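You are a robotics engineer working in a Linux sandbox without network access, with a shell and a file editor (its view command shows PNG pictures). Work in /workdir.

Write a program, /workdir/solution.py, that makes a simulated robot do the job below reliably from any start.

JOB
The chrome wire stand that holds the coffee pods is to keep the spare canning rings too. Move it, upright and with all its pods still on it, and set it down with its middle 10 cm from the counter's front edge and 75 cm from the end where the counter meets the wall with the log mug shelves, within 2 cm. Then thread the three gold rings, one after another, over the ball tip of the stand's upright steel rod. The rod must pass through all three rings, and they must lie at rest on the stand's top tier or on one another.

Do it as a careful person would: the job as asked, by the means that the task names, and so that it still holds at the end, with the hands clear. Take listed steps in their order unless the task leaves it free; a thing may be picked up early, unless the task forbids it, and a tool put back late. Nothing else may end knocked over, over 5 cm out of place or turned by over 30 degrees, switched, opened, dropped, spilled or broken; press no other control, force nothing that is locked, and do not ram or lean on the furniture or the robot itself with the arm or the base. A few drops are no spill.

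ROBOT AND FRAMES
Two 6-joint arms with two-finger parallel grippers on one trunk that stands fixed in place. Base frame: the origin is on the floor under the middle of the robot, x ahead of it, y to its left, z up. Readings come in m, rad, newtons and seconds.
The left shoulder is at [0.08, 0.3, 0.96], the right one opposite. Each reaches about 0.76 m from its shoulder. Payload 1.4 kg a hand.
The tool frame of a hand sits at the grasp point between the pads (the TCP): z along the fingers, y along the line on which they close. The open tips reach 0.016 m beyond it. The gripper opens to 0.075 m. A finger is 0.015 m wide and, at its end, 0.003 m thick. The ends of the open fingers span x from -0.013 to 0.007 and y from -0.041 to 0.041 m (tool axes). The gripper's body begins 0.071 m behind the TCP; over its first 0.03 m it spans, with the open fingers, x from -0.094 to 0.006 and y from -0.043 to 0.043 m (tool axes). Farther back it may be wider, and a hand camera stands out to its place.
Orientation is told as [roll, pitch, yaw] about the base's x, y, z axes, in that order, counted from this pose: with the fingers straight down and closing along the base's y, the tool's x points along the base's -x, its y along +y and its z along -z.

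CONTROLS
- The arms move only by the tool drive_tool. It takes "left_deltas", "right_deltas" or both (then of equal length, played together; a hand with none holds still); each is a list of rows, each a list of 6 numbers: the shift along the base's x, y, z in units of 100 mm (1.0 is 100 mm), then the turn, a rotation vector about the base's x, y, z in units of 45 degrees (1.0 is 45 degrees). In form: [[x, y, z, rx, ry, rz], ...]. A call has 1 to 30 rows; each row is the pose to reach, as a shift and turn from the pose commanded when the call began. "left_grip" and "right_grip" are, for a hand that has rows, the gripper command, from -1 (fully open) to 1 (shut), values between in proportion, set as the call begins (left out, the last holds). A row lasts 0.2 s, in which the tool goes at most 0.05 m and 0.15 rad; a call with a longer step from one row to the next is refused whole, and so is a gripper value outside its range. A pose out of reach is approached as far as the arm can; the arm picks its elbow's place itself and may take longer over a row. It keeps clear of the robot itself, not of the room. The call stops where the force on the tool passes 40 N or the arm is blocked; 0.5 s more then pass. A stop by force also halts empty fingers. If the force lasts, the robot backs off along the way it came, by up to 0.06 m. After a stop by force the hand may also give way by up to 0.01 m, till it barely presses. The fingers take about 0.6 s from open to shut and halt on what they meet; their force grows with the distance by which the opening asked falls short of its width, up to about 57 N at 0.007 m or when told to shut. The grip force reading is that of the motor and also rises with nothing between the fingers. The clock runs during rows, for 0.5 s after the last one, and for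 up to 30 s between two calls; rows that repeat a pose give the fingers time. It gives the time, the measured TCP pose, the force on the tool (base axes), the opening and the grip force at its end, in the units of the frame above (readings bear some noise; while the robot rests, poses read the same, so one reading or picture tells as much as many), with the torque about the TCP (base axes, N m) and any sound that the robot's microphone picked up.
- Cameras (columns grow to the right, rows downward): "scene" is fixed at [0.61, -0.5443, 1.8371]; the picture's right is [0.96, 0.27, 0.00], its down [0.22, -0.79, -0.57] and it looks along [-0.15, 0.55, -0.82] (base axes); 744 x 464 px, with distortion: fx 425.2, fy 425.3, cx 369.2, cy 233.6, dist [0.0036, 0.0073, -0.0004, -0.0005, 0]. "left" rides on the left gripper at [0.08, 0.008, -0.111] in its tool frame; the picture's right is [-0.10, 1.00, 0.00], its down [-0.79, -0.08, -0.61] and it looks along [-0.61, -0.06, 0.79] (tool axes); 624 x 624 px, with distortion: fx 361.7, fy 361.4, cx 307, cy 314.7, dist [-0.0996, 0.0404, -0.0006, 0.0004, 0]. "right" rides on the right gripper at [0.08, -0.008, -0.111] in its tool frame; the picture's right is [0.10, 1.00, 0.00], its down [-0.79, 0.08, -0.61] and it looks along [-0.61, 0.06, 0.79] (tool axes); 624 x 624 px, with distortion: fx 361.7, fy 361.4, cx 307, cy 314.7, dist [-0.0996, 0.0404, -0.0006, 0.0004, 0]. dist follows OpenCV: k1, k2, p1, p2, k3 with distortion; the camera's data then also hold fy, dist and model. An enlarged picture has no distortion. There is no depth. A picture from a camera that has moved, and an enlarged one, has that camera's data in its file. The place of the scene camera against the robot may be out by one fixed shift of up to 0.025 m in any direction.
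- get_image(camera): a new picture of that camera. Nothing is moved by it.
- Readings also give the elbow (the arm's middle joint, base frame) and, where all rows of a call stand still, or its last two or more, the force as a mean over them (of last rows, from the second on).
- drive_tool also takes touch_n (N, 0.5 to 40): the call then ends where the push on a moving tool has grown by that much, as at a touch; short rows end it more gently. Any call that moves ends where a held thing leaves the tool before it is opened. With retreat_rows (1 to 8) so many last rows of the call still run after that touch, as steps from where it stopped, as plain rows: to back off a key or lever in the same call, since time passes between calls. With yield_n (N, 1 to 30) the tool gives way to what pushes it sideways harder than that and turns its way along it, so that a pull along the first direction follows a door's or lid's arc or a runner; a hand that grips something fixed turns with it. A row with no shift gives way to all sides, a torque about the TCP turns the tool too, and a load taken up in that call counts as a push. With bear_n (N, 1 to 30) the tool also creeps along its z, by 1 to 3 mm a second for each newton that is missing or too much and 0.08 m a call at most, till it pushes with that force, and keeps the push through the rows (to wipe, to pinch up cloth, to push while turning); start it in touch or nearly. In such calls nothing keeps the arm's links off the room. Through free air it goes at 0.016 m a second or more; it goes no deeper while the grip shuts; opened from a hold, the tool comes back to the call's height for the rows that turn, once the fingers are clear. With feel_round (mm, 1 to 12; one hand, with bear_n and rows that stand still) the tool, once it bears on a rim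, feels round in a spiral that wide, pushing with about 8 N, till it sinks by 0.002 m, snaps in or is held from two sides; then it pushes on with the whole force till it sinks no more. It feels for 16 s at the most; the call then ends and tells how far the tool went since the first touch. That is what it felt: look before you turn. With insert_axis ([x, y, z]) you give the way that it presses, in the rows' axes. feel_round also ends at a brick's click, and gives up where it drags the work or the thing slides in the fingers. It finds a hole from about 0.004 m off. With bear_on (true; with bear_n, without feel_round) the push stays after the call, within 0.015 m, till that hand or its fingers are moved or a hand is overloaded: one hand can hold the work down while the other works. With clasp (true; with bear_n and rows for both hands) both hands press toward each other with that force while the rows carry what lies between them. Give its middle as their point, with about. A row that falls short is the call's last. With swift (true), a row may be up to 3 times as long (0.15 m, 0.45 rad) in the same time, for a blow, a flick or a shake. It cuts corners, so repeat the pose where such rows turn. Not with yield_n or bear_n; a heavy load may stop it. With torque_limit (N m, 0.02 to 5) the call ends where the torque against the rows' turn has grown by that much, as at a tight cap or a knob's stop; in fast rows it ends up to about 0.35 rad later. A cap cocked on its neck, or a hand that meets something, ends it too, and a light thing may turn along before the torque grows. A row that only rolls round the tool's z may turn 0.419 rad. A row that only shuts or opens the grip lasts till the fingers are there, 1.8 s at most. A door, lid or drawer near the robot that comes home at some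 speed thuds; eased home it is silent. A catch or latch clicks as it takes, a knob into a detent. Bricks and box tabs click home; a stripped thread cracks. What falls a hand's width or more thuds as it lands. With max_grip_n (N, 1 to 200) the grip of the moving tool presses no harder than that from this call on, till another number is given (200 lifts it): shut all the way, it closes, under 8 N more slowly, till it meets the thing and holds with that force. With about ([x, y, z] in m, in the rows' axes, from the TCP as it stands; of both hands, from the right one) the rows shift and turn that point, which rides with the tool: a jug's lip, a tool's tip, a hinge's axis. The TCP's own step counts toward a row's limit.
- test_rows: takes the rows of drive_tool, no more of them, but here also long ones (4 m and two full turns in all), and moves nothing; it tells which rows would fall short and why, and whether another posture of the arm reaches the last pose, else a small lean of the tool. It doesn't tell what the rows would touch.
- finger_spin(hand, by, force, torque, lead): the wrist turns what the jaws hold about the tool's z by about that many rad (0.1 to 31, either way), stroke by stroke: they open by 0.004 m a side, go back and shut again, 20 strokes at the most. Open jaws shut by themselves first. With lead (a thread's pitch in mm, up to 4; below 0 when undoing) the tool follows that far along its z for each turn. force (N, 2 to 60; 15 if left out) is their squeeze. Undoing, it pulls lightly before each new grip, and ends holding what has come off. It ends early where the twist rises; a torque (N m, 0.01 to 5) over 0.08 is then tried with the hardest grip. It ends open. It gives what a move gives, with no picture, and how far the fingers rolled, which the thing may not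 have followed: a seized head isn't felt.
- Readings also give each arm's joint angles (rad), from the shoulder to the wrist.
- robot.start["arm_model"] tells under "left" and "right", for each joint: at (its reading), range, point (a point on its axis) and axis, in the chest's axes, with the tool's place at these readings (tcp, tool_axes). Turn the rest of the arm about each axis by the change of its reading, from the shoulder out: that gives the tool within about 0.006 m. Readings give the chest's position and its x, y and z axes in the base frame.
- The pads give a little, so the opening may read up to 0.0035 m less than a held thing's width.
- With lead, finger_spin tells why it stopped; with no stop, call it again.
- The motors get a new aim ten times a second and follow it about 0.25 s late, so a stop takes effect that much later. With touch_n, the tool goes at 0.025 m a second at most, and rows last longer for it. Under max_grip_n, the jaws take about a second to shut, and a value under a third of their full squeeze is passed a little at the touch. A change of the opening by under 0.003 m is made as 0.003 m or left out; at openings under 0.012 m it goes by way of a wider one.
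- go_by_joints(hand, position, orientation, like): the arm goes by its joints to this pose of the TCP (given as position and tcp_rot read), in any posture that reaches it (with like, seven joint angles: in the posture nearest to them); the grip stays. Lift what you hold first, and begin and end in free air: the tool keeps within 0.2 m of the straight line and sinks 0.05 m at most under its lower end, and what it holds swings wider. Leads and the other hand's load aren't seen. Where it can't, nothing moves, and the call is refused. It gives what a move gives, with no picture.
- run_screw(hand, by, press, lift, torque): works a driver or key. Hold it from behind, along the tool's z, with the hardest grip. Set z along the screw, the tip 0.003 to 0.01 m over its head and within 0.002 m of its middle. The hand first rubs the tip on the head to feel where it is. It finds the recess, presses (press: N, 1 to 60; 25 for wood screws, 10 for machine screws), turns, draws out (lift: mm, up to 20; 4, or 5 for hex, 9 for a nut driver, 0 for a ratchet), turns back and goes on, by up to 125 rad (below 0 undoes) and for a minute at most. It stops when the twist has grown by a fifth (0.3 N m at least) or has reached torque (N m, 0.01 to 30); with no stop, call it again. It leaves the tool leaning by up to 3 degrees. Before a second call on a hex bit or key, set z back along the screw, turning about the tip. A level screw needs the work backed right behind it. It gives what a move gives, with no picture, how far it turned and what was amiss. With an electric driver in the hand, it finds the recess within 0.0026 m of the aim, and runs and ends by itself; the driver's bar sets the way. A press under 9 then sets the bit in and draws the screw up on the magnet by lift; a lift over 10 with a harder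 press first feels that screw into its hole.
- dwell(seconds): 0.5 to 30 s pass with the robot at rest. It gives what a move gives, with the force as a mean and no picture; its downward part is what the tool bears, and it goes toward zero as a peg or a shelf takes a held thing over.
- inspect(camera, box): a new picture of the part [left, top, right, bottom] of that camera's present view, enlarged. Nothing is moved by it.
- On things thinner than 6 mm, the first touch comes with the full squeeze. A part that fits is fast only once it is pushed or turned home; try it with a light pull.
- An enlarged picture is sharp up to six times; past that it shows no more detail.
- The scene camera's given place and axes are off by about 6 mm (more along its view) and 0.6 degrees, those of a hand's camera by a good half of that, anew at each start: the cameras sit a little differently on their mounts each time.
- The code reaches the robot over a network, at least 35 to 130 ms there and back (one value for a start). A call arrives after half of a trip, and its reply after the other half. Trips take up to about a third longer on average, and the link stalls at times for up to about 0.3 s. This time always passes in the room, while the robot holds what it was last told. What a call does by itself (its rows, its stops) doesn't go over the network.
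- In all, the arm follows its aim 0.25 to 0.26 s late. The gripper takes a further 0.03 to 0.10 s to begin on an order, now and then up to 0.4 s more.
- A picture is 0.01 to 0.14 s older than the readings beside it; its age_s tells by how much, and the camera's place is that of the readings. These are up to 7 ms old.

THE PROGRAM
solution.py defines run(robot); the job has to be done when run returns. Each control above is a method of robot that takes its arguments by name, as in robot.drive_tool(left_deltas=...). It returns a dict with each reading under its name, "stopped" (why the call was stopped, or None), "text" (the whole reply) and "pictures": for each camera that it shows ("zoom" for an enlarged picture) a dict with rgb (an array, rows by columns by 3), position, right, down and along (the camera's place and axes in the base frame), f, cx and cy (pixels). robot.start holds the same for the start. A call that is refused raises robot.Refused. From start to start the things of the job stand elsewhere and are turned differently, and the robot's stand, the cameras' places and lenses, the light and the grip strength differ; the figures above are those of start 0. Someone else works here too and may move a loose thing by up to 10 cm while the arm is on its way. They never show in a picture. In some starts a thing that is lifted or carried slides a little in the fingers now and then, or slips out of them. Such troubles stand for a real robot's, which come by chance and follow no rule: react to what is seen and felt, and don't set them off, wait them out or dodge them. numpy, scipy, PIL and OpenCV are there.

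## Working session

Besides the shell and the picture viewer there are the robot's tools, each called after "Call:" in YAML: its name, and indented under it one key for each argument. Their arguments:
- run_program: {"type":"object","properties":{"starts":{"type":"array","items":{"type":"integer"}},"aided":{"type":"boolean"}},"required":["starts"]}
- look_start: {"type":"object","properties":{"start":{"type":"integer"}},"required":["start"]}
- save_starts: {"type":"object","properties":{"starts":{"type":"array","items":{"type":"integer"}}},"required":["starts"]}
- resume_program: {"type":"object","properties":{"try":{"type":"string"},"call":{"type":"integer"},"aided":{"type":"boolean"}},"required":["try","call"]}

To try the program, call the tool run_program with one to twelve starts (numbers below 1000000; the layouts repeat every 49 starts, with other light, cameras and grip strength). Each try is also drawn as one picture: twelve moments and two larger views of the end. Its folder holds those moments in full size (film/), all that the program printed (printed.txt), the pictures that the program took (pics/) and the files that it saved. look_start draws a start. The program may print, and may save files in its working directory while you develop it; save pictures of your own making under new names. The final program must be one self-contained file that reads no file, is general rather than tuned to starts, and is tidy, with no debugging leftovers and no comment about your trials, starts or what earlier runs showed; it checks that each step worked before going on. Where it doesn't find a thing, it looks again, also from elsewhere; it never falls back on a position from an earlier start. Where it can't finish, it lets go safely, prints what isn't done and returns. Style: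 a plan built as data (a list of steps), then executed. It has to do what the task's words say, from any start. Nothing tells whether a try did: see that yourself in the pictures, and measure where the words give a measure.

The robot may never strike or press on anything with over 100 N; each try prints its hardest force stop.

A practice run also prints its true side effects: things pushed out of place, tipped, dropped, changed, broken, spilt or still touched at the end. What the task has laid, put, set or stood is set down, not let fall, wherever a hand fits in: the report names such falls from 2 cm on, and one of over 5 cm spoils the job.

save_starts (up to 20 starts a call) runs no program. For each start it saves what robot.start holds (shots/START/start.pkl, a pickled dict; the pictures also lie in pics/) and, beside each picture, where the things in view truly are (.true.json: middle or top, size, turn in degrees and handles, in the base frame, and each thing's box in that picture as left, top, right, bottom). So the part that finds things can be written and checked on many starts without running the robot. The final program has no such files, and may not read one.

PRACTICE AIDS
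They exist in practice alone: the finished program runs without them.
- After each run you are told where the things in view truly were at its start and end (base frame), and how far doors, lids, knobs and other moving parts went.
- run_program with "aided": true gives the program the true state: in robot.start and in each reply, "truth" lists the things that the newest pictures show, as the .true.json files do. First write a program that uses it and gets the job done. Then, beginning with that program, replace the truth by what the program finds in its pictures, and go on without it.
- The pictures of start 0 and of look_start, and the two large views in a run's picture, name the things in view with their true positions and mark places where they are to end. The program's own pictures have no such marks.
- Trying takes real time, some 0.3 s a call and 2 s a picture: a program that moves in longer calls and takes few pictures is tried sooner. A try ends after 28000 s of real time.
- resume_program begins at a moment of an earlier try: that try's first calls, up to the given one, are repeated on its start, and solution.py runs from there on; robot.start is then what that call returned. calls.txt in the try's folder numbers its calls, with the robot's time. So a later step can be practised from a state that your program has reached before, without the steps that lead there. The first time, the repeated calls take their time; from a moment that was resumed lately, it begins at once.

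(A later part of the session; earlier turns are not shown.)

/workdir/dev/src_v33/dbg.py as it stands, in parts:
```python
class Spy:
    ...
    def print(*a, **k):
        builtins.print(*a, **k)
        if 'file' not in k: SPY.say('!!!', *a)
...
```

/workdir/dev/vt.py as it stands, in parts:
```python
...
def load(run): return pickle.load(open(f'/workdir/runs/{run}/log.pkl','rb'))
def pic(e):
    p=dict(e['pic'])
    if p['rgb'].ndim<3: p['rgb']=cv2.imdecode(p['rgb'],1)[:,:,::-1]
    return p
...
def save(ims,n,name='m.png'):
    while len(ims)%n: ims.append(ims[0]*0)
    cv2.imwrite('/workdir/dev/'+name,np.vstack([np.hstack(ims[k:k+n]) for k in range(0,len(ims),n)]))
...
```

```bash
cd /workdir/dev; sed -n 380,740p src/e_job.py
```

```text
                    arm.align(guess.axes[:, 2], seen.axes[:, 2])
                    self.held[arm] = (stand_outline, arm.into_hand(seen))
                    return self.held[arm][1]
        raise Trouble("the stand is not to be seen in the hand")

    def lower_stand(self, arm, held, place):
        """Bring the stand's foot to the counter, then let the counter take its weight."""
        for height, stride, load in ((0.003, 0.01, arm.load), (-0.005, 0.0015, 0)):
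            spot = arm.spot(held.place)._replace(point=place + height * UP)
            arm.try_go(spot, rider=held.place, stride=stride, load=load)

    def release_stand(self, arm):
        foot = arm.spot(self.held[arm][1].place).point
        if foot[2] > COUNTER_Z + 0.012:
            raise Trouble("the stand does not come down on the counter")
        arm.set_gap(FULL_GAP)
        del self.held[arm]
        self.room.stand, self.pods = upright(at_height(foot, COUNTER_Z)), 0

    def carry_stand(self, grasp, spots):
        """Lift the stand and carry it through the spots, looking every so often whether it has slid or leans."""
        arm = grasp.arm
        foot, height = self.held[arm][1].place, COUNTER_Z + STAND_LIFT
        now = arm.spot(foot)
        lifted = now._replace(point=at_height(now.point, height))
        arm.go(lifted, rider=foot, stride=0.008, load=STAND_WEIGHT)
        for _ in range(2):
            if arm.gap > 0.004 and arm.spot(foot).point[2] < height - STAND_LIFT / 2:
                arm.go(lifted, rider=foot, load=arm.weigh(height, foot))
        legs = zip([lifted._replace(tilt=grasp.tilt), *spots], spots)
        for spot in (spot for a, b in legs for spot in between(a, b, 1 + int(apart(a.point, b.point) / 0.13))):
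            if apart(arm.spot(foot).point, spot.point) > 0.02:
                load = arm.weigh(height, foot)
                foot = self.see_held_stand(arm).place
                now = arm.spot(foot)
                level = Spot(at_height(now.point, height), spot.tilt, now.yaw)
                arm.go(level, spot._replace(leeway=10), rider=foot, stride=0.028, load=load)

    def place_stand(self, grasp, target):
        """Set the held stand down on the target, lifting it again if it lands askew."""
        arm = grasp.arm
        over = Spot(target + 0.8 * STAND_LIFT * UP, grasp.tilt, arm.spot().yaw, 10)
        for tries_left in (2, 1, 0):
            for _ in range(3):
                held = self.see_held_stand(arm)
                if np.linalg.norm((arm.out_of_hand(held).place - over.point) * [1, 1, 0.3]) < 0.005:
                    break
                arm.go(over, rider=held.place, stride=0.015)
            load = arm.load
            self.lower_stand(arm, held, target)
            landed = arm.out_of_hand(self.see_held_stand(arm))
            if not tries_left or apart(landed.place, target) < 0.007 and landed.place[2] < COUNTER_Z + 0.008:
                break
            arm.go(over, rider=self.held[arm][1].place, stride=0.006, load=load)
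        self.release_stand(arm)

    def is_free(self, place, radius, without=None):
        others = [(ring, RING_RADIUS) for ring in self.room.rings] + [(self.room.canister, CANISTER_RADIUS)]
        return all(apart(place, thing.place) > radius + size + 0.008
                   for thing, size in others if thing is not None and thing is not without)

    def move_stand(self):
        room = self.room
        self.surveyed = False
        nearest = min(room.rings, key=lambda ring: apart(ring.place, room.goal), default=None)
        in_the_way = nearest and apart(nearest.place, room.goal) < BASE_RADIUS + RING_RADIUS + 0.006
        grasp = None if in_the_way else self.plan_stand()
        if grasp is None and nearest:
            return self.shift_ring(nearest)
        if grasp is None:
            raise Trouble("there is no clear way for the stand")
        arm = grasp.arm
        held = self.take_stand(grasp)
        ways = (self.way_with_stand(grasp, held, target, lean)[0] for lean in (1, 5) for target in self.stand_targets())
        way = next((way for way in ways if way), None)
        if way is None:
            raise Trouble("there is no clear way for the stand")
        skew = arm.skew
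        try:
            self.carry_stand(grasp, way)
            self.place_stand(grasp, at_height(way[-1].point, COUNTER_Z))
        finally:
            arm.skew = skew
        self.attempts.clear()
        self.withdraw(arm)
        self.see_corner(self.scene)

    def stand_in_place(self):
        stand = self.room.stand
        return apart(stand.place, self.room.goal) < (0.014 if self.stack_seen else 0.009) and lean_of(stand) < 3

    # Taking and shifting rings.

    def ring_grasps(self, arm, ring):
        """Grasps in order of liking: square on, and by the wall that faces away from the stand."""
        away = 1 if arm.bearing(ring.place) > arm.bearing(self.room.stand.place) else -1
        return [RingGrasp(arm, side, arm.bearing(ring.place) + 3 * side + swing)
                for swing in (0, -12, 12, -24, 24, -36, 36, -48, 48) for side in (away, -away)]

    def pick_risk(self, ring, grasp):
        way = [*way_to_ring(ring, grasp), at_wall_of(ring, grasp, 0)]
        return self.failures(grasp, ring) + self.room.risk(grasp.arm, way, RING_GAP, ring)

    def way_to_rod(self, ring, grasp, held):
        """The safest way for a lifted ring to above the ball, low for as long as can be, and its risk."""
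        arm, stand = grasp.arm, self.room.stand.place
        bearing = arm.bearing(stand)
        lifted = Spot(ring.place + RING_LIFT * UP, RING_TILT, grasp.yaw)
        above = Spot(stand + OVER_BALL * UP, RING_TILT, bearing + 4 * grasp.side)
        flank = 1 if arm.bearing(ring.place) > bearing else -1
        beside = [stand + far * heading(bearing + flank * swing) for far in (0.16, 0.2) for swing in (75, 90)]
        rises = [Spot(at_height(place, lifted.point[2]), RING_TILT, arm.bearing(place) + 3 * grasp.side) for place in beside]
        ways = [[rise, rise._replace(point=at_height(rise.point, above.point[2])), above] for rise in [*rises, lifted]]
        return safest(ways, lambda way: self.room.risk(arm, [lifted, *way], 0.005, ring, held, RING_SPHERES), 0.4)

    def plan_threading(self, ring):
        """The right hand's safest grasp for threading a ring, and its risk."""
        def risk(grasp):
            value = self.pick_risk(ring, grasp)
            if value < np.inf:
                value += self.way_to_rod(ring, grasp, in_hand_at(at_wall_of(ring, grasp, 0), ring))[1]
            return value

        return safest(self.ring_grasps(self.right, ring), risk, 0.45)

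    def way_with_ring(self, ring, grasp, held, place):
        """The safest way for a lifted ring down to a place on the counter, and its risk."""
        room, arm = self.room, grasp.arm
        lifted = Spot(ring.place + RING_LIFT * UP, RING_TILT, grasp.yaw)
        front = room.on_counter(0.07, room.measures((ring.place + place) / 2)[1])
        ways = []
        for swing in (0, -15, 15):
            down = Spot(place, RING_TILT, arm.bearing(place) + 3 * grasp.side + swing, 4)
            over = moved(down, RING_LIFT * UP)._replace(leeway=10)
            ways += [[over, down], [over._replace(point=at_height(front, over.point[2])), over, down]]
        return safest(ways, lambda way: room.risk(arm, [lifted, *way], RING_GAP, ring, held, RING_SPHERES), 0.5)

    def handy_places(self, ring):
        """Free places beside the goal from which the right hand can thread a ring, the nearest first."""
        room = self.room
        places = [room.on_counter(depth, FROM_WALL + aside) + RING_HEIGHT / 2 * UP
                  for aside in (-0.19, -0.23, -0.16, 0.19, 0.24) for depth in (0.08, 0.12, 0.06)]
        return [place for place in places if self.is_free(place, RING_RADIUS + 0.02, ring) and apart(place, ring.place) > 0.03]

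    def take_ring(self, ring, grasp):
        """Hover over the ring until it is seen to lie right, pinch its wall and lift it."""
        arm, room = grasp.arm, self.room
        self.attempts.append((grasp, ring.place))
        arm.set_gap(RING_GAP)
        arm.go(*way_to_ring(ring, grasp))
        seen = ring
        for _ in range(4):
            seen = self.sight(arm, ring_outline, seen, 0.06, 0.03, 0.06)
            if apart(seen.place, ring.place) > 0.03:
                raise Trouble("the ring has been moved")
            hover = at_wall_of(seen, grasp, 0.025)
            if np.linalg.norm(hover.point - arm.spot().point) < 0.006:
                break
            arm.go(hover, stride=0.015, within=0.004)
        arm.go(at_wall_of(seen, grasp, 0), stride=0.007, within=0.004)
        held = arm.into_hand(seen)
        arm.set_gap(0)
        if not 0.002 < arm.gap < 0.014:
            arm.set_gap(RING_GAP)
            raise Trouble("the fingers did not close on the ring's wall")
        self.held[arm] = (ring_outline, held._replace(place=held.place * [1, 0, 1] - [0, grasp.side * 0.0335, 0]))
        room.rings = [other for other in room.rings if other is not ring]
        arm.go(moved(arm.spot(), RING_LIFT * UP), stride=0.011)
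        return self.see_held_ring(arm)

    def see_held_ring(self, arm):
        """Check that the ring is still in the hand, and tell how it lies there."""
        if arm.gap < 0.002:
            raise Trouble("the ring has slipped out of the fingers")
        guess = arm.out_of_hand(self.held[arm][1])
        view = arm.camera.look(guess.place, 0.07)
        seen = guess._replace(score=match(view, ring_outline, guess.place, guess.axes))
        for spread, lean in ((0.004, 0.06), (0.008, 0.25), (0.02, 0.3)):
            wider = locate(view, ring_outline, guess.place, np.full(3, spread), lean, guess.axes)
            if wider.score > seen.score + 0.08 and is_pinched(arm.into_hand(wider)):
                seen = wider
            if seen.score > 1.5 * HELD_MATCH:
                break
        if seen.score < HELD_MATCH:
            raise Trouble("the ring is not to be seen in the hand")
        self.held[arm] = (ring_outline, arm.into_hand(seen))
        return self.held[arm][1]

    def lay_ring(self, arm, held, spot):
        """Lower the held ring until it lies at a spot, and lift the opened fingers off it."""
        pitch = np.degrees(np.arctan2(held.axes[2, 2], -held.axes[0, 2]))
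        flat = spot._replace(tilt=np.clip(90 + pitch, 30, 50), leeway=20)
        arm.try_go(moved(flat, 0.012 * UP), moved(flat, -0.002 * UP), rider=held.place, stride=0.005)
        if arm.spot(held.place).point[2] > spot.point[2] + 0.016:
            raise Trouble("the ring does not come down")
        del self.held[arm]
        arm.set_gap(0.02)
        now = arm.spot()
        arm.go(moved(now, 0.025 * UP), moved(now, 0.04 * UP - 0.05 * heading(now.yaw)), stride=0.009)

    def put_ring_aside(self, arm, held):
        """Lay the held ring on a free place of the counter, or on the stack if it is on the rod."""
        room, now = self.room, arm.spot(held.place)
        if apart(now.point, room.stand.place) < RING_HOLE and now.point[2] < COUNTER_Z + BALL_HEIGHT:
            return self.lay_ring(arm, held, now._replace(point=self.next_seat()))
        places = [at_height(now.point, COUNTER_Z + RING_HEIGHT / 2), *self.handy_places(upright(now.point))]
        ways = [[Spot(at_height(place, z), RING_TILT, arm.bearing(place)) for z in (now.point[2], place[2] + 0.02)]
                for place in places if room.measures(place)[0] > 0.05 and self.is_free(place, RING_RADIUS)]
        way = safest(ways, lambda way: room.risk(arm, [now, *way], 0.02, None, held, RING_SPHERES), 1.0)[0] or ways[-1]
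        arm.go(*way, rider=held.place, stride=0.02)
        self.lay_ring(arm, held, moved(way[-1], -0.02 * UP))

    def shift_ring(self, ring):
        """Lay a ring where the right hand can thread it from."""
        room = self.room
        others, room.rings = room.rings, [other for other in room.rings if other is not ring]
        places = self.handy_places(ring)
        grasps = [grasp for arm in self.arms for grasp in self.ring_grasps(arm, ring)]
        best, _ = safest(places, lambda place: self.plan_threading(upright(place))[1], 0.6)
        room.rings = others
        for place in places if best is None else [best, *places]:
            def risk(grasp):
                value = self.pick_risk(ring, grasp)
                if value < np.inf:
                    value += self.way_with_ring(ring, grasp, in_hand_at(at_wall_of(ring, grasp, 0), ring), place)[1]
                return value

            grasp, _ = safest(grasps, risk, 0.55)
            if grasp:
                break
        else:
            raise Trouble("neither hand has a clear way to a ring")
        arm = grasp.arm
        way, _ = self.way_with_ring(ring, grasp, in_hand_at(at_wall_of(ring, grasp, 0), ring), place)
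        held = self.take_ring(ring, grasp)
        arm.go(*way[:-1], rider=held.place, stride=0.02)
        self.lay_ring(arm, self.see_held_ring(arm), way[-1])
        room.rings.append(upright(place))
        self.attempts.clear()
        self.withdraw(arm)

    # Threading.

    def next_seat(self):
        """Where the next ring's middle is to come to rest: on the tier, or squarely on the last ring."""
        room = self.room
        share = min(1.0, 0.008 / (apart(room.top_ring, ZERO) + 1e-9))
        return room.stand.place + at_height(share * room.top_ring, TIER_HEIGHT + (room.threaded + 0.5) * RING_HEIGHT)

    def see_top_ring(self, camera, seats, lean):
        """The clearest ring round the rod at about one of the seats, or None."""
        view = camera.look(np.mean(seats, axis=0), 0.085)
        fits = [locate(view, ring_outline, seat, np.array([0.025, 0.025, 0.008]), lean) for seat in seats]
        return max((seen for seen in fits if seen.score > RING_MATCH and apart(seen.place, self.room.stand.place) < ON_ROD),
                   key=lambda seen: seen.score, default=None)

    def look_at_stack(self):
        """Count the rings round the rod by the height of the top one.

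        The right hand looks first. A ring that lies aslant may be edge-on to it, and is left to the scene camera.
        """
        arm, room = self.right, self.room
        bearing = arm.bearing(room.stand.place)
        lookout = Spot(room.stand.place - 0.14 * heading(bearing) + 0.25 * UP, 42, bearing)
        arm.set_gap(FULL_GAP)
        arm.go(*([arm.ready] if arm.is_home else []), lookout)
        self.orient(arm, 0.12, 0.035, 0.1)
        seats = [room.stand.place + (TIER_HEIGHT + (below + 0.5) * RING_HEIGHT) * UP for below in range(RING_COUNT)]
        top = self.see_top_ring(arm.camera, seats, 0.15)
        count = 1 + int(np.argmin([abs(seat - top.place)[2] for seat in seats])) if top else 0
        self.withdraw(arm)
        if count + len(room.rings) < RING_COUNT:
            aslant = self.see_top_ring(self.scene, seats[count:count + 1], 0.5)
            if (aslant and aslant.place[2] > seats[count][2] - 0.012
                    and np.linalg.norm(np.cross(aslant.axes[:, 2], top.axes[:, 2] if top else UP)) > 0.17):
                top, count = aslant, count + 1
        room.threaded, room.top_ring = count, top.place - room.stand.place if top else ZERO
        self.stack_seen = True

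    def thread(self, ring, grasp):
        arm, room = grasp.arm, self.room
        way, _ = self.way_to_rod(ring, grasp, in_hand_at(at_wall_of(ring, grasp, 0), ring))
        held = self.take_ring(ring, grasp)
        arm.go(way[0], rider=held.place, stride=0.02)
        held = self.see_held_ring(arm)
        if self.stand_has_moved():
            raise Trouble("the stand has been moved")
        arm.go(*way[1:], rider=held.place, stride=0.025)
        above = way[-1]
        for _ in range(3):
            held = self.see_held_ring(arm)
            self.orient_by_ball(arm)
            if apart(arm.spot(held.place).point, above.point) < 0.006:
                break
            arm.go(above, rider=held.place, stride=0.012, within=0.003)
        else:
            raise Trouble("the ring will not stay over the ball")
        through = above._replace(point=at_height(above.point, self.next_seat()[2] + 0.02))
        self.stack_seen = False
        arm.go(above, through, rider=held.place, stride=0.012)
        held = self.see_held_ring(arm)
        self.orient(arm, 0.2, 0.012, 0.03)
        if np.linalg.norm(arm.spot(held.place).point - through.point) > 0.02:
            raise Trouble("the ring has not gone down over the rod")
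        self.lay_ring(arm, held, through._replace(point=self.next_seat()))
        self.attempts.clear()
        self.look_at_stack()

    def thread_next_ring(self):
        room = self.room
        self.surveyed = False
        if not room.rings:
            raise Trouble("no loose ring is to be seen")
        rings = sorted(room.rings, key=lambda ring: apart(ring.place, room.stand.place))
        for ring in rings:
            grasp, risk = self.plan_threading(ring)
            if risk < 1.2:
                return self.thread(ring, grasp)
        self.shift_ring(rings[0])


# ---------------------------------------------------------------------------- plan

Step = namedtuple("Step", "what action check tries")

PLAN = [
    Step("draw the hands back", Job.draw_back, lambda job: job.drawn_back, 2),
    Step("have the hands empty and clear", Job.let_go, Job.hands_clear, 25),
    Step("level the scene camera", Job.level_scene_camera, lambda job: job.levelled, 2),
    Step("find where the counter's front edge meets the wall", Job.find_corner, lambda job: job.room.corner is not None, 2),
    Step("line the arms up with the scene camera", Job.line_up, lambda job: job.lined_up, 3),
    Step("see where the stand and the rings are", Job.survey, lambda job: job.surveyed, 30),
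    Step("set the stand down at its new place", Job.move_stand, Job.stand_in_place, 8),
    Step("look at the rod from close by", Job.look_at_stack, lambda job: job.stack_seen, 12),
    *(Step(f"thread ring {number}", Job.thread_next_ring, lambda job, number=number: job.room.threaded >= number, 7)
      for number in range(1, RING_COUNT + 1)),
    Step("see all the pods on the stand", Job.look_at_pods, lambda job: job.pods >= POD_COUNT, 1),
]


def run(robot):
    """Always take the first step whose check does not hold, so that what has come undone is done again."""
    job, tries = Job(robot), Counter()
    while step := next((step for step in PLAN if not step.check(job)), None):
        tries[step] += 1
        if tries[step] > step.tries:
            print("Not done:", "; ".join(later.what for later in PLAN[PLAN.index(step):]))
            return
        try:
            step.action(job)
        except (Trouble, robot.Refused) as trouble:
            print(f"{step.what}: {trouble}")
            job.surveyed = False
    print("Done: the stand is at its new place with the three rings on its rod.")
```

```bash
cd /workdir/dev; cat src/c_arm.py; cat src/dbg.py; cat w1.py w5.py w6.py; cat vt.py
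```

```text
# ---------------------------------------------------------------------------- arms

FINGERS_DOWN = np.diag([-1.0, 1.0, -1.0])
FULL_GAP = 0.075
JOINT_LAG = np.array([4, 10, 9, 9, 6, 5]) * 1e-3       # rad by which friction holds a joint back
JOINT_STIFFNESS = np.array([80, 80, 80, 10, 10, 10])   # N m / rad
ELBOW, ELBOW_STRAIGHT = 2, 0.24

# A nearly straight or fast elbow leaves the hand far from where it is read. So the elbow keeps
# at least this bend (rad), and the bend changes by no more than this share in a row.
LEAST_BEND, BEND_PACE = 0.31, 0.15
ROW_STEP, LOADED_STEP = (0.045, 0.135), (0.033, 0.08)   # the longest shift and the widest turn (rad)

# Spheres (x, y, z, radius) in the tool frame that cover the hand, its camera and one finger.
HAND_SPHERES = np.array(
    [[x, y, -0.086, 0.028] for x in (-0.018, -0.07) for y in (-0.026, 0.026)]
    + [[-0.044, 0, -0.125, 0.034], [-0.044, 0, -0.166, 0.036], [-0.095, 0, -0.166, 0.044],
       [-0.044, 0, -0.205, 0.036], [0.08, 0, -0.113, 0.014], [0.035, 0, -0.117, 0.01]])
FINGER_SPHERES = np.array([[-0.003, 0.001, 0.006, 0.009], [-0.009, 0.004, -0.02, 0.014],
                           [-0.008, 0.011, -0.056, 0.018], [-0.044, 0.011, -0.052, 0.018],
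                           [-0.08, 0.011, -0.06, 0.018]])
NO_SPHERES = np.zeros((0, 4))

# Where a point that rides with the hand is to be, how the hand is to lean there,
# and how much further it may tilt up in order to reach.
Spot = namedtuple("Spot", "point tilt yaw leeway", defaults=[50])


def hand_axes(tilt, yaw):
    return Rotation.from_euler("xyz", [0, -tilt, yaw], degrees=True).as_matrix() @ FINGERS_DOWN


def moved(spot, shift):
    return spot._replace(point=spot.point + shift)


def between(a, b, count):
    """So many evenly spaced spots from just after a up to b."""
    return [Spot(*(u + share * (v - u) for u, v in zip(a, b))) for share in np.arange(1, count + 1) / count]


class Arm:
    """Kinematics of one arm, and moves that allow for its friction and sag.

    The readings come from the motors; skew and shift tell how the hand truly lies against them.
    """

    def __init__(self, robot, side):
        self.robot, self.side = robot, side
        model = robot.start["arm_model"][side]
        chest = np.array(robot.start["chest position"])
        joints = [i for i, (low, high) in enumerate(model["range"]) if high > low]
        self.model_q = np.array(model["at"])[joints]
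        self.limits = (np.array(model["range"])[joints] + [0.05, -0.05]).T
        self.limits[0, ELBOW] = ELBOW_STRAIGHT + LEAST_BEND
        self.pivots = np.array(model["point"])[joints] + chest
        self.hinges = unit(np.array(model["axis"])[joints])
        self.model_tcp = np.array(model["tcp"]) + chest
        self.model_axes = Rotation.from_matrix(np.transpose(model["tool_axes"])).as_matrix()
        self.q = self.model_q
        self.read(robot.start)
        self.aim = (self.tcp, self.axes)
        self.load, self.skew, self.shift = 0.0, LEVEL, ZERO
        self.camera = Camera(robot, side, self)

    def update(self, tcp, axes):
        self.tcp, self.axes = tcp, axes
        self.q, _ = self.solve(tcp, axes, self.q)

    def read(self, reply):
        self.gap, self.posture = reply[self.side + "_finger_gap"], reply[self.side + "_joint angles"]
        turned = Rotation.from_euler("xyz", reply[self.side + "_tcp_rot"]).as_matrix()
        self.update(np.array(reply[self.side + "_position"]), turned @ FINGERS_DOWN)

    def command(self, tcp, axes):
        """Command a nearby pose outright. False if the robot stopped on the way."""
        turned = Rotation.from_matrix(axes @ FINGERS_DOWN.T).as_euler("xyz")
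        reply = self.robot.go_by_joints(hand=self.side, position=tcp.tolist(), orientation=turned.tolist(),
                                        like=list(self.posture))
        self.read(reply)
        self.aim = (self.tcp, self.axes) if reply["stopped"] else (tcp, axes)
        return not reply["stopped"]

    def anchor(self):
        """Command the present pose, so that the rows count from a pose that is known."""
        self.command(self.tcp, self.axes)
        self.load = 0.0

    @property
    def base(self):
        return self.pivots[0] + self.shift

    @property
    def home(self):
        return Spot(at_height(self.base + [0.2, 0, 0], 0.93), 15, 0)

    @property
    def is_home(self):
        return np.linalg.norm(self.spot().point - self.home.point) < 0.04

    @property
    def ready(self):
        return Spot(at_height(self.base + [0.24, 0, 0], 1.02), 25, 0)

    @property
    def true_axes(self):
        return self.axes @ self.skew

    def spot(self, rider=ZERO):
        """Where the hand is now; rider is the point meant, in the tool frame."""
        axes = self.true_axes
        tilt, yaw = np.degrees(np.arctan2([-axes[2, 0], -axes[0, 1]], [-axes[2, 2], axes[1, 1]]))
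        return Spot(self.tcp + self.shift + axes @ rider, tilt, yaw)

    def into_hand(self, thing):
        """A sighting in the tool frame."""
        return thing._replace(place=(thing.place - self.spot().point) @ self.true_axes,
                              axes=self.true_axes.T @ thing.axes)

    def out_of_hand(self, thing):
        return thing._replace(place=self.spot(thing.place).point, axes=self.true_axes @ thing.axes)

    def align(self, seen_up, true_up):
        """Put the skew right, given that a direction which seemed to be seen_up is true_up."""
        self.skew = self.axes.T @ turn(np.cross(seen_up, true_up)) @ self.true_axes

    def bearing(self, point):
        return float(np.degrees(np.arctan2(point[1] - self.base[1], point[0] - self.base[0])))

    def forward(self, q):
        """TCP, tool axes, joint places and Jacobian at the joint angles q."""
        rotation, shift, places, hinges = LEVEL, ZERO, [], []
        steps = turn(self.hinges * (q - self.model_q)[:, None])
        for pivot, hinge, step in zip(self.pivots, self.hinges, steps):
            places.append(rotation @ pivot + shift)
            hinges.append(rotation @ hinge)
            rotation = rotation @ step
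            shift = places[-1] - rotation @ pivot
        tcp = rotation @ self.model_tcp + shift
        jacobian = np.hstack([np.cross(hinges, tcp - places), hinges]).T
        return tcp, rotation @ self.model_axes, np.array(places), jacobian

    def solve(self, tcp, axes, q):
        """Joint angles near q for a pose, and whether the arm reaches it with some room to spare."""
        for _ in range(12):
            now, now_axes, _, jacobian = self.forward(q)
            miss = np.r_[tcp - now, rotvec_of(axes @ now_axes.T)]
            if np.abs(miss).max() < 1e-4:
                return q, bool(np.all(q > self.limits[0]) and np.all(q < self.limits[1]))
            step = np.linalg.solve(jacobian.T @ jacobian + 1e-7 * np.eye(6), jacobian.T @ miss)
            q = q + step / max(1.0, np.abs(step).max() / 0.5)
            q[ELBOW] = max(q[ELBOW], ELBOW_STRAIGHT + 0.03)
        return q, False

    def reach(self, spot, rider, q):
        """Joint angles for a spot, tilting the hand up just as far as needed, or None."""
        def tilted(tilt):
            axes = hand_axes(tilt, spot.yaw)
            return self.solve(spot.point - self.shift - axes @ rider, axes @ self.skew.T, q)

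        for tilt in np.arange(spot.tilt, min(spot.tilt + spot.leeway, 105) + 0.1, 2.0):
            found, reached = tilted(tilt)
            if reached:
                break
        else:
            return None
        for less in (1, 0.5, 0.25, 0.125) if tilt > spot.tilt else ():
            nearer, reached = tilted(tilt - less)
            if reached:
                tilt, found = tilt - less, nearer
        return found

    def route(self, spots, rider=ZERO, stride=0.03):
        """Joint angles along straight lines from the first spot through the others, or None."""
        path, q = [], self.q
        for a, b in zip(spots, spots[1:]):
            swing = np.hypot(b.tilt - a.tilt, b.yaw - a.yaw)
            count = int(max(np.linalg.norm(b.point - a.point) / stride, swing / (180 * stride))) + 1
            for spot in between(a, b, count):
                q = self.reach(spot, rider, q)
                if q is None:
                    return None
                path.append(q)
        return path

    def spheres(self, path, gap, cargo):
        """For each pose of a path, spheres (x, y, z, radius) that cover the hand, its fingers, its cargo and the forearm."""
        finger = FINGER_SPHERES + [0, gap / 2, 0, 0]
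        hand = np.vstack([HAND_SPHERES, finger, finger * [1, -1, 1, 1], cargo])
        cover = []
        for q in path:
            tcp, axes, places, _ = self.forward(q)
            forearm = np.c_[np.linspace(places[2], places[3], 6), np.full(6, 0.045)]
            cover.append(np.vstack([np.c_[tcp + hand[:, :3] @ (axes @ self.skew).T, hand[:, 3]], forearm]))
        return np.array(cover) + np.r_[self.shift, 0]

    def give(self, q):
        """How far each joint gives way to each newton that hangs from the hand."""
        return self.forward(q)[3][2] / JOINT_STIFFNESS

    def weigh(self, height, rider):
        """The load that would explain by how much a point that rides with the hand misses a height."""
        sag_per_newton = self.give(self.q) @ self.forward(self.q)[3][2]
        return self.load + 0.7 * (height - self.spot(rider).point[2]) / sag_per_newton

    def play(self, aims, **options):
        """Command a list of poses. False if the robot stopped on the way."""
        for first in range(0, len(aims), 30):
            part = aims[first:first + 30]
            rows = [np.r_[(tcp - self.aim[0]) / 0.1, rotvec_of(axes @ self.aim[1].T) / (np.pi / 4)]
                    for tcp, axes in part]
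            reply = self.robot.drive_tool(**{self.side + "_deltas": np.array(rows).tolist()}, **options)
            self.read(reply)
            self.aim = part[-1]
            if reply["stopped"] or "out of reach" in reply["text"]:
                return False
        return True

    def follow(self, path, load, extra=0.0):
        """Drive along a path of joint angles while the load changes over to the one given.

        drive_tool takes an arm that sags under a load for a blocked one, so a load goes in short steps by the joints.
        """
        path = np.array([self.q, *path])
        paces = np.abs(np.diff(np.log(path[:, ELBOW] - ELBOW_STRAIGHT))) / BEND_PACE
        path = [q for a, b, pace in zip(path, path[1:], paces) for q in np.linspace(a, b, 2 + int(pace))[1:]]
        aims, before, way = [self.aim], self.q, np.zeros(6)
        longest, widest = LOADED_STEP if load else ROW_STEP
        for q, weight in zip(path, np.linspace(self.load, load, len(path) + 1)[1:]):
            way, before = np.clip(way + (q - before) / 0.003, -1, 1), q
            tcp, axes = self.forward(q + JOINT_LAG * way + weight * self.give(q) + extra)[:2]
            last_tcp, last_axes = aims[-1]
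            shift, swing = tcp - last_tcp, rotvec_of(axes @ last_axes.T)
            count = int(max(np.linalg.norm(shift) / longest, np.linalg.norm(swing) / widest)) + 1
            aims += [(last_tcp + share * shift, turn(share * swing) @ last_axes)
                     for share in np.arange(1, count + 1) / count]
        self.load = load
        arrived = all(self.command(*aim) for aim in aims[1:]) if load else self.play(aims[1:] + aims[-1:])
        if not arrived:
            self.anchor()
        return arrived

    def try_go(self, *spots, rider=ZERO, stride=0.03, within=None, load=None):
        """Move through the spots; with within, correct until that near the last one. False if stopped."""
        load = self.load if load is None else load
        path = self.route([self.spot(rider), *spots], rider, stride)
        if path is None:
            raise Trouble(f"the {self.side} hand cannot reach {np.round(spots[-1].point, 2)}")
        if not self.follow(path, load):
            return False
        extra, last_miss = 0.0, 0.0
        for _ in range(2 if within else 0):
            if np.linalg.norm(self.spot(rider).point - spots[-1].point) < within:
                break
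            miss = np.clip(path[-1] - self.q, -0.03, 0.03)
            extra = np.where(miss * last_miss < 0, 0.0, extra + 0.4 * miss)
            last_miss = miss
            if not self.follow(path[-1:], load, extra):
                return False
        return True

    def go(self, *spots, **options):
        if not self.try_go(*spots, **options):
            raise Trouble(f"the {self.side} arm was stopped on its way")

    def set_gap(self, gap):
        if not self.play([self.aim] * 3, **{self.side + "_grip": 1 - 2 * gap / FULL_GAP}):
            self.anchor()




class Spy:
    def __init__(s, robot):
        s.r = robot; s.start = robot.start; s.Refused = robot.Refused; s.log = []; s.n = 0; s.out = open('trace.txt', 'w')
        s.state = {k: v for k, v in robot.start.items() if k not in ('pictures', 'truth', 'text')}
        s.truth = robot.start.get('truth'); s.known = {}; s.cmd = {}
        s.log.append(dict(cam='start', state=dict(s.state), truth=s.truth, pics={c: {k: v for k, v in p.items() if k != 'rgb'} for c, p in robot.start['pictures'].items()}))
        s.state.pop('arm_model')
    def say(s, *a): print(*a, file=s.out, flush=True)
    def where(s):
        import sys
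        f = sys._getframe(); n = []
        while f:
            if isinstance(f.f_locals.get('self'), Job) and f.f_code.co_name[0] != '<': n.append(f.f_code.co_name)
            f = f.f_back
        return n
    def __getattr__(s, name):
        def call(**kw):
            r = getattr(s.r, name)(**kw); s.n += 1; w = s.where() or ['']
            s.state.update({k: v for k, v in r.items() if k not in ('pictures', 'truth', 'text')})
            if r.get('pictures'):
                s.truth = r.get('truth')
                p = dict(list(r['pictures'].values())[0]); p['rgb'] = cv2.imencode('.webp', p['rgb'][:, :, ::-1], [cv2.IMWRITE_WEBP_QUALITY, 95])[1]
                s.log.append(dict(cam=kw['camera'], box=kw.get('box'), tag='<'.join(w[:2]), pic=p, truth=s.truth, state=dict(s.state), call=s.n, extra={'marks': [], 'fits': []}))
                tr = [(o['name'][:5], o['centre'], o['tilt']) for o in s.truth or [] if o['name'] in ('pod stand', 'canning ring')]
                new = [t for t in tr if str(t) not in s.known]
                s.known.update({str(t): 1 for t in tr})
                s.say(f"[{s.n}] PIC {len(s.log)-1} {kw['camera']} {s.log[-1]['tag']}", new or '')
            elif name == 'go_by_joints':
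                s.cmd[kw['hand']] = (np.array(kw['position']), Rotation.from_euler('xyz', kw['orientation']).as_matrix() @ FINGERS_DOWN)
                h = kw['hand']; a = Rotation.from_euler('xyz', r[h + '_tcp_rot']).as_matrix() @ FINGERS_DOWN
                if r['stopped']: s.say(f"[{s.n}] joints STOP", r['stopped'])
                elif 'stand' in w[0] and w[0] != 'take_stand': s.say(f"[{s.n}] j {w[0]} {(np.array(r[h+'_position'])*1000).round().astype(int)} t{np.degrees(np.arctan2(-a[2,0],-a[2,2])):.0f} g{r[h+'_finger_gap']*1000:.1f} m{np.linalg.norm(np.array(kw['position']) - r[h + '_position']) * 1000:.0f}")
            elif name == 'drive_tool':
                h = 'left' if 'left_deltas' in kw else 'right'
                extra = [l for l in r['text'].split('\n') if not l.startswith(('left_', 'right_', 'chest', 'time', 'left joints', 'right joints', 'stops so far', 'stopped in'))]
                a = Rotation.from_euler('xyz', r[h + '_tcp_rot']).as_matrix() @ FINGERS_DOWN
                row = np.array(kw[h + '_deltas'][-1]); c = s.cmd.get(h, (np.array(r[h + '_position']), a)); c = (c[0] + 0.1 * row[:3], turn(row[3:] * np.pi / 4) @ c[1])
                miss = f"m{np.linalg.norm(c[0] - r[h + '_position']) * 1000:.0f}/{np.degrees(np.linalg.norm(rotvec_of(c[1] @ a.T))):.0f}"
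                import sys
                arm = sys._getframe(1).f_locals.get('self')
                if isinstance(arm, Arm) and arm.load:
                    qm = arm.solve(np.array(r[h + '_position']), a, arm.q)[0]; miss += f" w{(arm.solve(*c, qm)[0] - qm)[3]:.3f} L{arm.load:.1f}"
                s.cmd[h] = (np.array(r[h + '_position']), a) if r['stopped'] else c
                s.say(f"[{s.n}] t={r['time_s']} {w[0]} {h[0]} n={len(kw[h+'_deltas'])} {(np.array(r[h+'_position'])*1000).round().astype(int)} t{np.degrees(np.arctan2(-a[2,0],-a[2,2])):.0f} y{np.degrees(np.arctan2(-a[0,1],a[1,1])):.0f} g{r[h+'_finger_gap']*1000:.1f} F{np.round(r[h+'_contact_force']).astype(int)} {miss}", ('STOP ' + r['stopped'][11:70]) if r['stopped'] else '', extra or '')
            return r
        return call


_locate = locate
def locate(view, outline, guess, spread, lean=0.0, axes=LEVEL):
    s = _locate(view, outline, guess, spread, lean, axes); e = SPY.log[-1]
    e['extra']['marks'].append((view.project(placed(outline, view, s.place, s.axes)[0]).astype(np.float32), (255, 255, 0) if not e['extra']['marks'] else (255, 0, 255)))
    e['extra']['fits'].append((outline.__name__, guess, spread, lean, axes, tuple(s))); e['extra']['pose'] = (view.eye, view.axes)
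    name = {'stand_outline': 'pod stand', 'tip_outline': 'pod stand', 'ring_outline': 'canning ring', 'canister_outline': 'creamer canister'}[outline.__name__]
    c = s.place + (0 if name == 'canning ring' else 0.125 * s.axes[:, 2])
    T = [np.array(o['centre']) for o in SPY.truth or [] if o['name'] == name]
    err = ((c - min(T, key=lambda q: np.linalg.norm(q - c))) * 1000).round().astype(int) if T else ''
    SPY.say(f"     {outline.__name__[:5]} {s.score:.2f} {(s.place*1000).round().astype(int)} d{((s.place-guess)*1000).round().astype(int)} lean{np.degrees(s.axes[:2,2]).round(1)} err{err}")
    return s


_find_wall = find_wall
def find_wall(view, colour, near, along):
    r = _find_wall(view, colour, near, along); SPY.say('     WALL', (r[0] * 1000).round(), along.round(3), round(r[1], 2)); SPY.log[-1]['extra']['pose'] = (view.eye, view.axes)
    SPY.log[-1]['extra']['marks'].append((view.project(np.vstack([line(r[0] + TRIM_DEPTH * along + z * UP, r[0] + TRIM_DEPTH * along + z * UP + .26 * np.cross(UP, along), 30) for z in TRIM_HEIGHTS] + [line(r[0], r[0] + .4 * along, 40)])[:, :3]), (255, 255, 0)))
    return r


_count_pods = count_pods
def count_pods(view, stand):
    n = _count_pods(view, stand); SPY.say('     PODS', n); return n


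_run = run
def run(robot):
    import pickle, builtins, time
    global SPY, print
    SPY = Spy(robot); t0 = time.process_time()
    def print(*a, **k):
        builtins.print(*a, **k)
        if 'file' not in k: SPY.say('!!!', *a)
    np.set_printoptions(precision=4, suppress=True, linewidth=200)
    try: _run(SPY)
    finally:
        SPY.say('END calls', SPY.n, 'pics', len(SPY.log), 'cpu', round(time.process_time() - t0))
        pickle.dump(SPY.log, open('log.pkl', 'wb'))
from vt import *
import re,os
# collect all wall pictures of the scene camera with pose and the front edge
S=[]
for f in sorted(glob.glob('/workdir/runs/0*/trace.txt')):
    run=f.split('/')[3]; L=open(f).read().split('\n')
    idx=[(int(re.search(r'PIC (\d+) (\w+)',a).group(1)),b) for a,b in zip(L,L[1:]) if 'WALL' in b and 'PIC' in a]
    if not idx or not os.path.exists(f'/workdir/runs/{run}/log.pkl'): continue
    log=load(run); st=int(run.split('start')[1])
    for i,b in idx:
        e=log[i]
        if 'pose' not in e['extra']: continue
        nums=[float(x) for x in re.findall(r'-?\d+\.?\d*',b)]
        S.append(dict(whole=log[i-1]['pic'],wholecam=log[i-1]['cam'],run=run,st=st,i=i,cam=e['cam'],tag=e['tag'],pic=e['pic'],pose=e['extra']['pose'],corner=np.array(nums[:3])/1000,along=unit(np.array(nums[3:6])),score=nums[6]))
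seen=set(); T=[]
for s in S[::-1]:
    k=(s['st'],s['tag'],s['cam'],round(s['score'],1))
    if k not in seen: seen.add(k); T.append(s)
T=sorted(T,key=lambda s:(s['st'],s['run'],s['i'])); pickle.dump(T,open('wallset.pkl','wb')); print(len(S),len(T),sorted({s['st'] for s in T}))
from vt import *
np.set_printoptions(precision=2)
T=pickle.load(open('wallset.pkl','rb'))
OY={1:.05,3:.05,6:.05,7:.05,16:.05,17:.05,18:.05,19:.1,20:.05,21:.05,22:.05,26:.1}
_p=peaks; sc=[]
def peaks(places,scores,*a): r=_p(places,scores,*a); sc.append(scores[r]); return r
import vt; vt.peaks=peaks; out=[]
for s in T:
    if s['cam']!='scene' or s['wholecam']!='scene': continue
    v=View(pic(s),*s['pose']); w=View(pic(dict(pic=s['whole'])),*s['pose'])
    a,b=find_front_edge(w); along=unit(a-b); c,score=find_wall(v,counter_colour(w),b-0.1*along,along)
    out.append(f"{s['st']}{s['tag'][11]} {((c-s['corner'])*1000)[:2].round().astype(int)} {sc[-1][0]:.2f}/{sc[-1][1]:.2f}")
print(' | '.join(out))
import t5
P=pickle.load(open('cal.pkl','rb')); out=[]
for s in range(36):
    v,T,st=t5.start(s); off=t5.offset(T); v.eye,v.axes=P[s]; a,b=find_front_edge(v); out.append(f"{s}:{(((a+b)/2-off)[0]-.455)*1000:.0f}")
print(' '.join(out))
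from vt import *
np.set_printoptions(precision=2)
T=pickle.load(open('wallset.pkl','rb'))
OY={1:.05,3:.05,6:.05,7:.05,16:.05,17:.05,18:.05,19:.1,20:.05,21:.05,22:.05,26:.1}
R={}; prof=[]
for s in T:
    if s['cam']!='scene' or s['wholecam']!='scene': continue
    view=View(pic(s),*s['pose']); w=View(pic(dict(pic=s['whole'])),*s['pose']); colour=counter_colour(w)
    wy=.55+OY.get(s['st'],0); along=s['along']; near=s['corner']+along*(s['corner'][1]-.55)
    places, inward = near + np.arange(-0.2, 0.2, 0.001)[:, None] * along, 0.26 * np.cross(UP, along)
    pal = shade_of(view, colour, (-2, 1, 1)); rows=np.linspace(places, places + inward, 100, axis=1)
    def med(d,z):
        P=view.project(s['corner']+d*along+z*UP+np.linspace(0.1,0.8,50)[:,None]*inward); ok=view.shows(P); return np.median(sample(pal,P[ok][None])) if ok.any() else np.nan
    if 'move_stand' in s['tag']: prof.append([med(.05,0),med(.03,0),med(.02,.012),med(.02,.03),med(.02,.052),med(.01,.06),med(0,.07)])
    st=lambda z,d: step_scores(view, pal + d, places + z * UP, places + z * UP + inward, along)
    LO={d:st(.005,d) for d in (.33,.4,.47)}; UPP={d:st(.06,d) for d in (.82,.9,.97)}
    for d1,lo in LO.items():
        wood=lambda o:(sample(pal, view.project(rows+o)) < -d1).mean(1)
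        b,f=wood(.015*along),wood(.03*UP)
        for d2,up in UPP.items():
            for k,m in enumerate(((1-b)**2,(1-b)**2*np.sqrt(f),np.clip(f-b,0,1))):
                sc=(lo+.1)*(up+.1)*m
                true=np.abs(places[:,1]+TRIM_DEPTH-wy)<0.028; i=np.where(true,sc,-9).argmax(); far=np.abs(np.arange(len(sc))-i)>20
                R.setdefault((d1,d2,k),[]).append((sc[i],sc[far].max()))
for k,r in R.items():
    r=np.array(r); print(k,'true',np.sort(r[:,0])[:3],'rival',np.sort(r[:,1])[-2:],'ratio',np.sort(r[:,0]/r[:,1])[:3])
print(np.nanmin(prof,0),np.nanmedian(prof,0),np.nanmax(prof,0),sep='\n')
import pickle,sys,time,glob,numpy as np,cv2
np.set_printoptions(precision=1,suppress=True,linewidth=200)
exec(open('/workdir/dev/src/a_head.py').read()+open('/workdir/dev/src/b_vision.py').read())
def load(run): return pickle.load(open(f'/workdir/runs/{run}/log.pkl','rb'))
def pic(e):
    p=dict(e['pic'])
    if p['rgb'].ndim<3: p['rgb']=cv2.imdecode(p['rgb'],1)[:,:,::-1]
    return p
def view(e):
    p=pic(e); return View(p,np.array(p['position']),camera_axes(p))
def truth(e,n): return [np.array(o['centre']) for o in e['truth'] or [] if o['name']==n]
def draw(v,items,S=500,flip=False,crop=True):
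    im=np.ascontiguousarray(v.rgb.astype(np.uint8)[:,:,::-1]); U=[v.project(placed(o,v,s.place,s.axes)[0]) for o,s in items]; A=np.vstack(U); A=A[v.shows(A)] if v.shows(A).any() else np.array([[0,0],v.size])
    c=(A.min(0)+A.max(0))/2; h=(A.max(0)-A.min(0)).max()*.58+5
    if not crop: c=v.size/2; h=v.size.max()/2
    k=S/2/h*(-1 if flip else 1); M=np.array([[k,0,S/2-k*c[0]],[0,k,S/2-k*c[1]]]); im=cv2.warpAffine(im,M,(S,S),flags=cv2.INTER_CUBIC)
    for u in U:
        for q in u@M[:,:2].T+M[:,2]:
            if abs(q).max()<5000: cv2.circle(im,tuple(np.round(q*16).astype(int)),14,(255,255,0),-1,cv2.LINE_AA,4)
    return im
def save(ims,n,name='m.png'):
    while len(ims)%n: ims.append(ims[0]*0)
    cv2.imwrite('/workdir/dev/'+name,np.vstack([np.hstack(ims[k:k+n]) for k in range(0,len(ims),n)]))
def lean(s): return np.degrees(s.axes[:2,2])
```

```bash
cd /workdir/dev; python3 w1.py; cat > w7.py <<'E'
from vt import *
T=pickle.load(open('wallset.pkl','rb'))
ims=[]
sel=[s for s in T if s['cam']=='scene' and s['st']>=49]
for s in sel[:20]:
    im=np.ascontiguousarray(pic(s)['rgb'][:,:,::-1]); im=cv2.resize(im,(380,380))
    cv2.putText(im,f"{s['st']} {s['score']} {s['corner'][1]*1000:.0f}",(5,20),0,0.6,(255,255,0),2); ims.append(im)
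print(len(sel)); save(ims,5)
E
python3 w7.py
```

```text
149 97 [0, 1, 2, 3, 4, 5, 6, 7, 8, 9, 10, 11, 12, 13, 14, 15, 16, 17, 18, 19, 20, 21, 22, 23, 24, 25, 26, 27, 28, 29, 30, 31, 32, 33, 34, 35, 49, 50, 52, 58, 63, 66, 71, 76, 82, 84]
21
```

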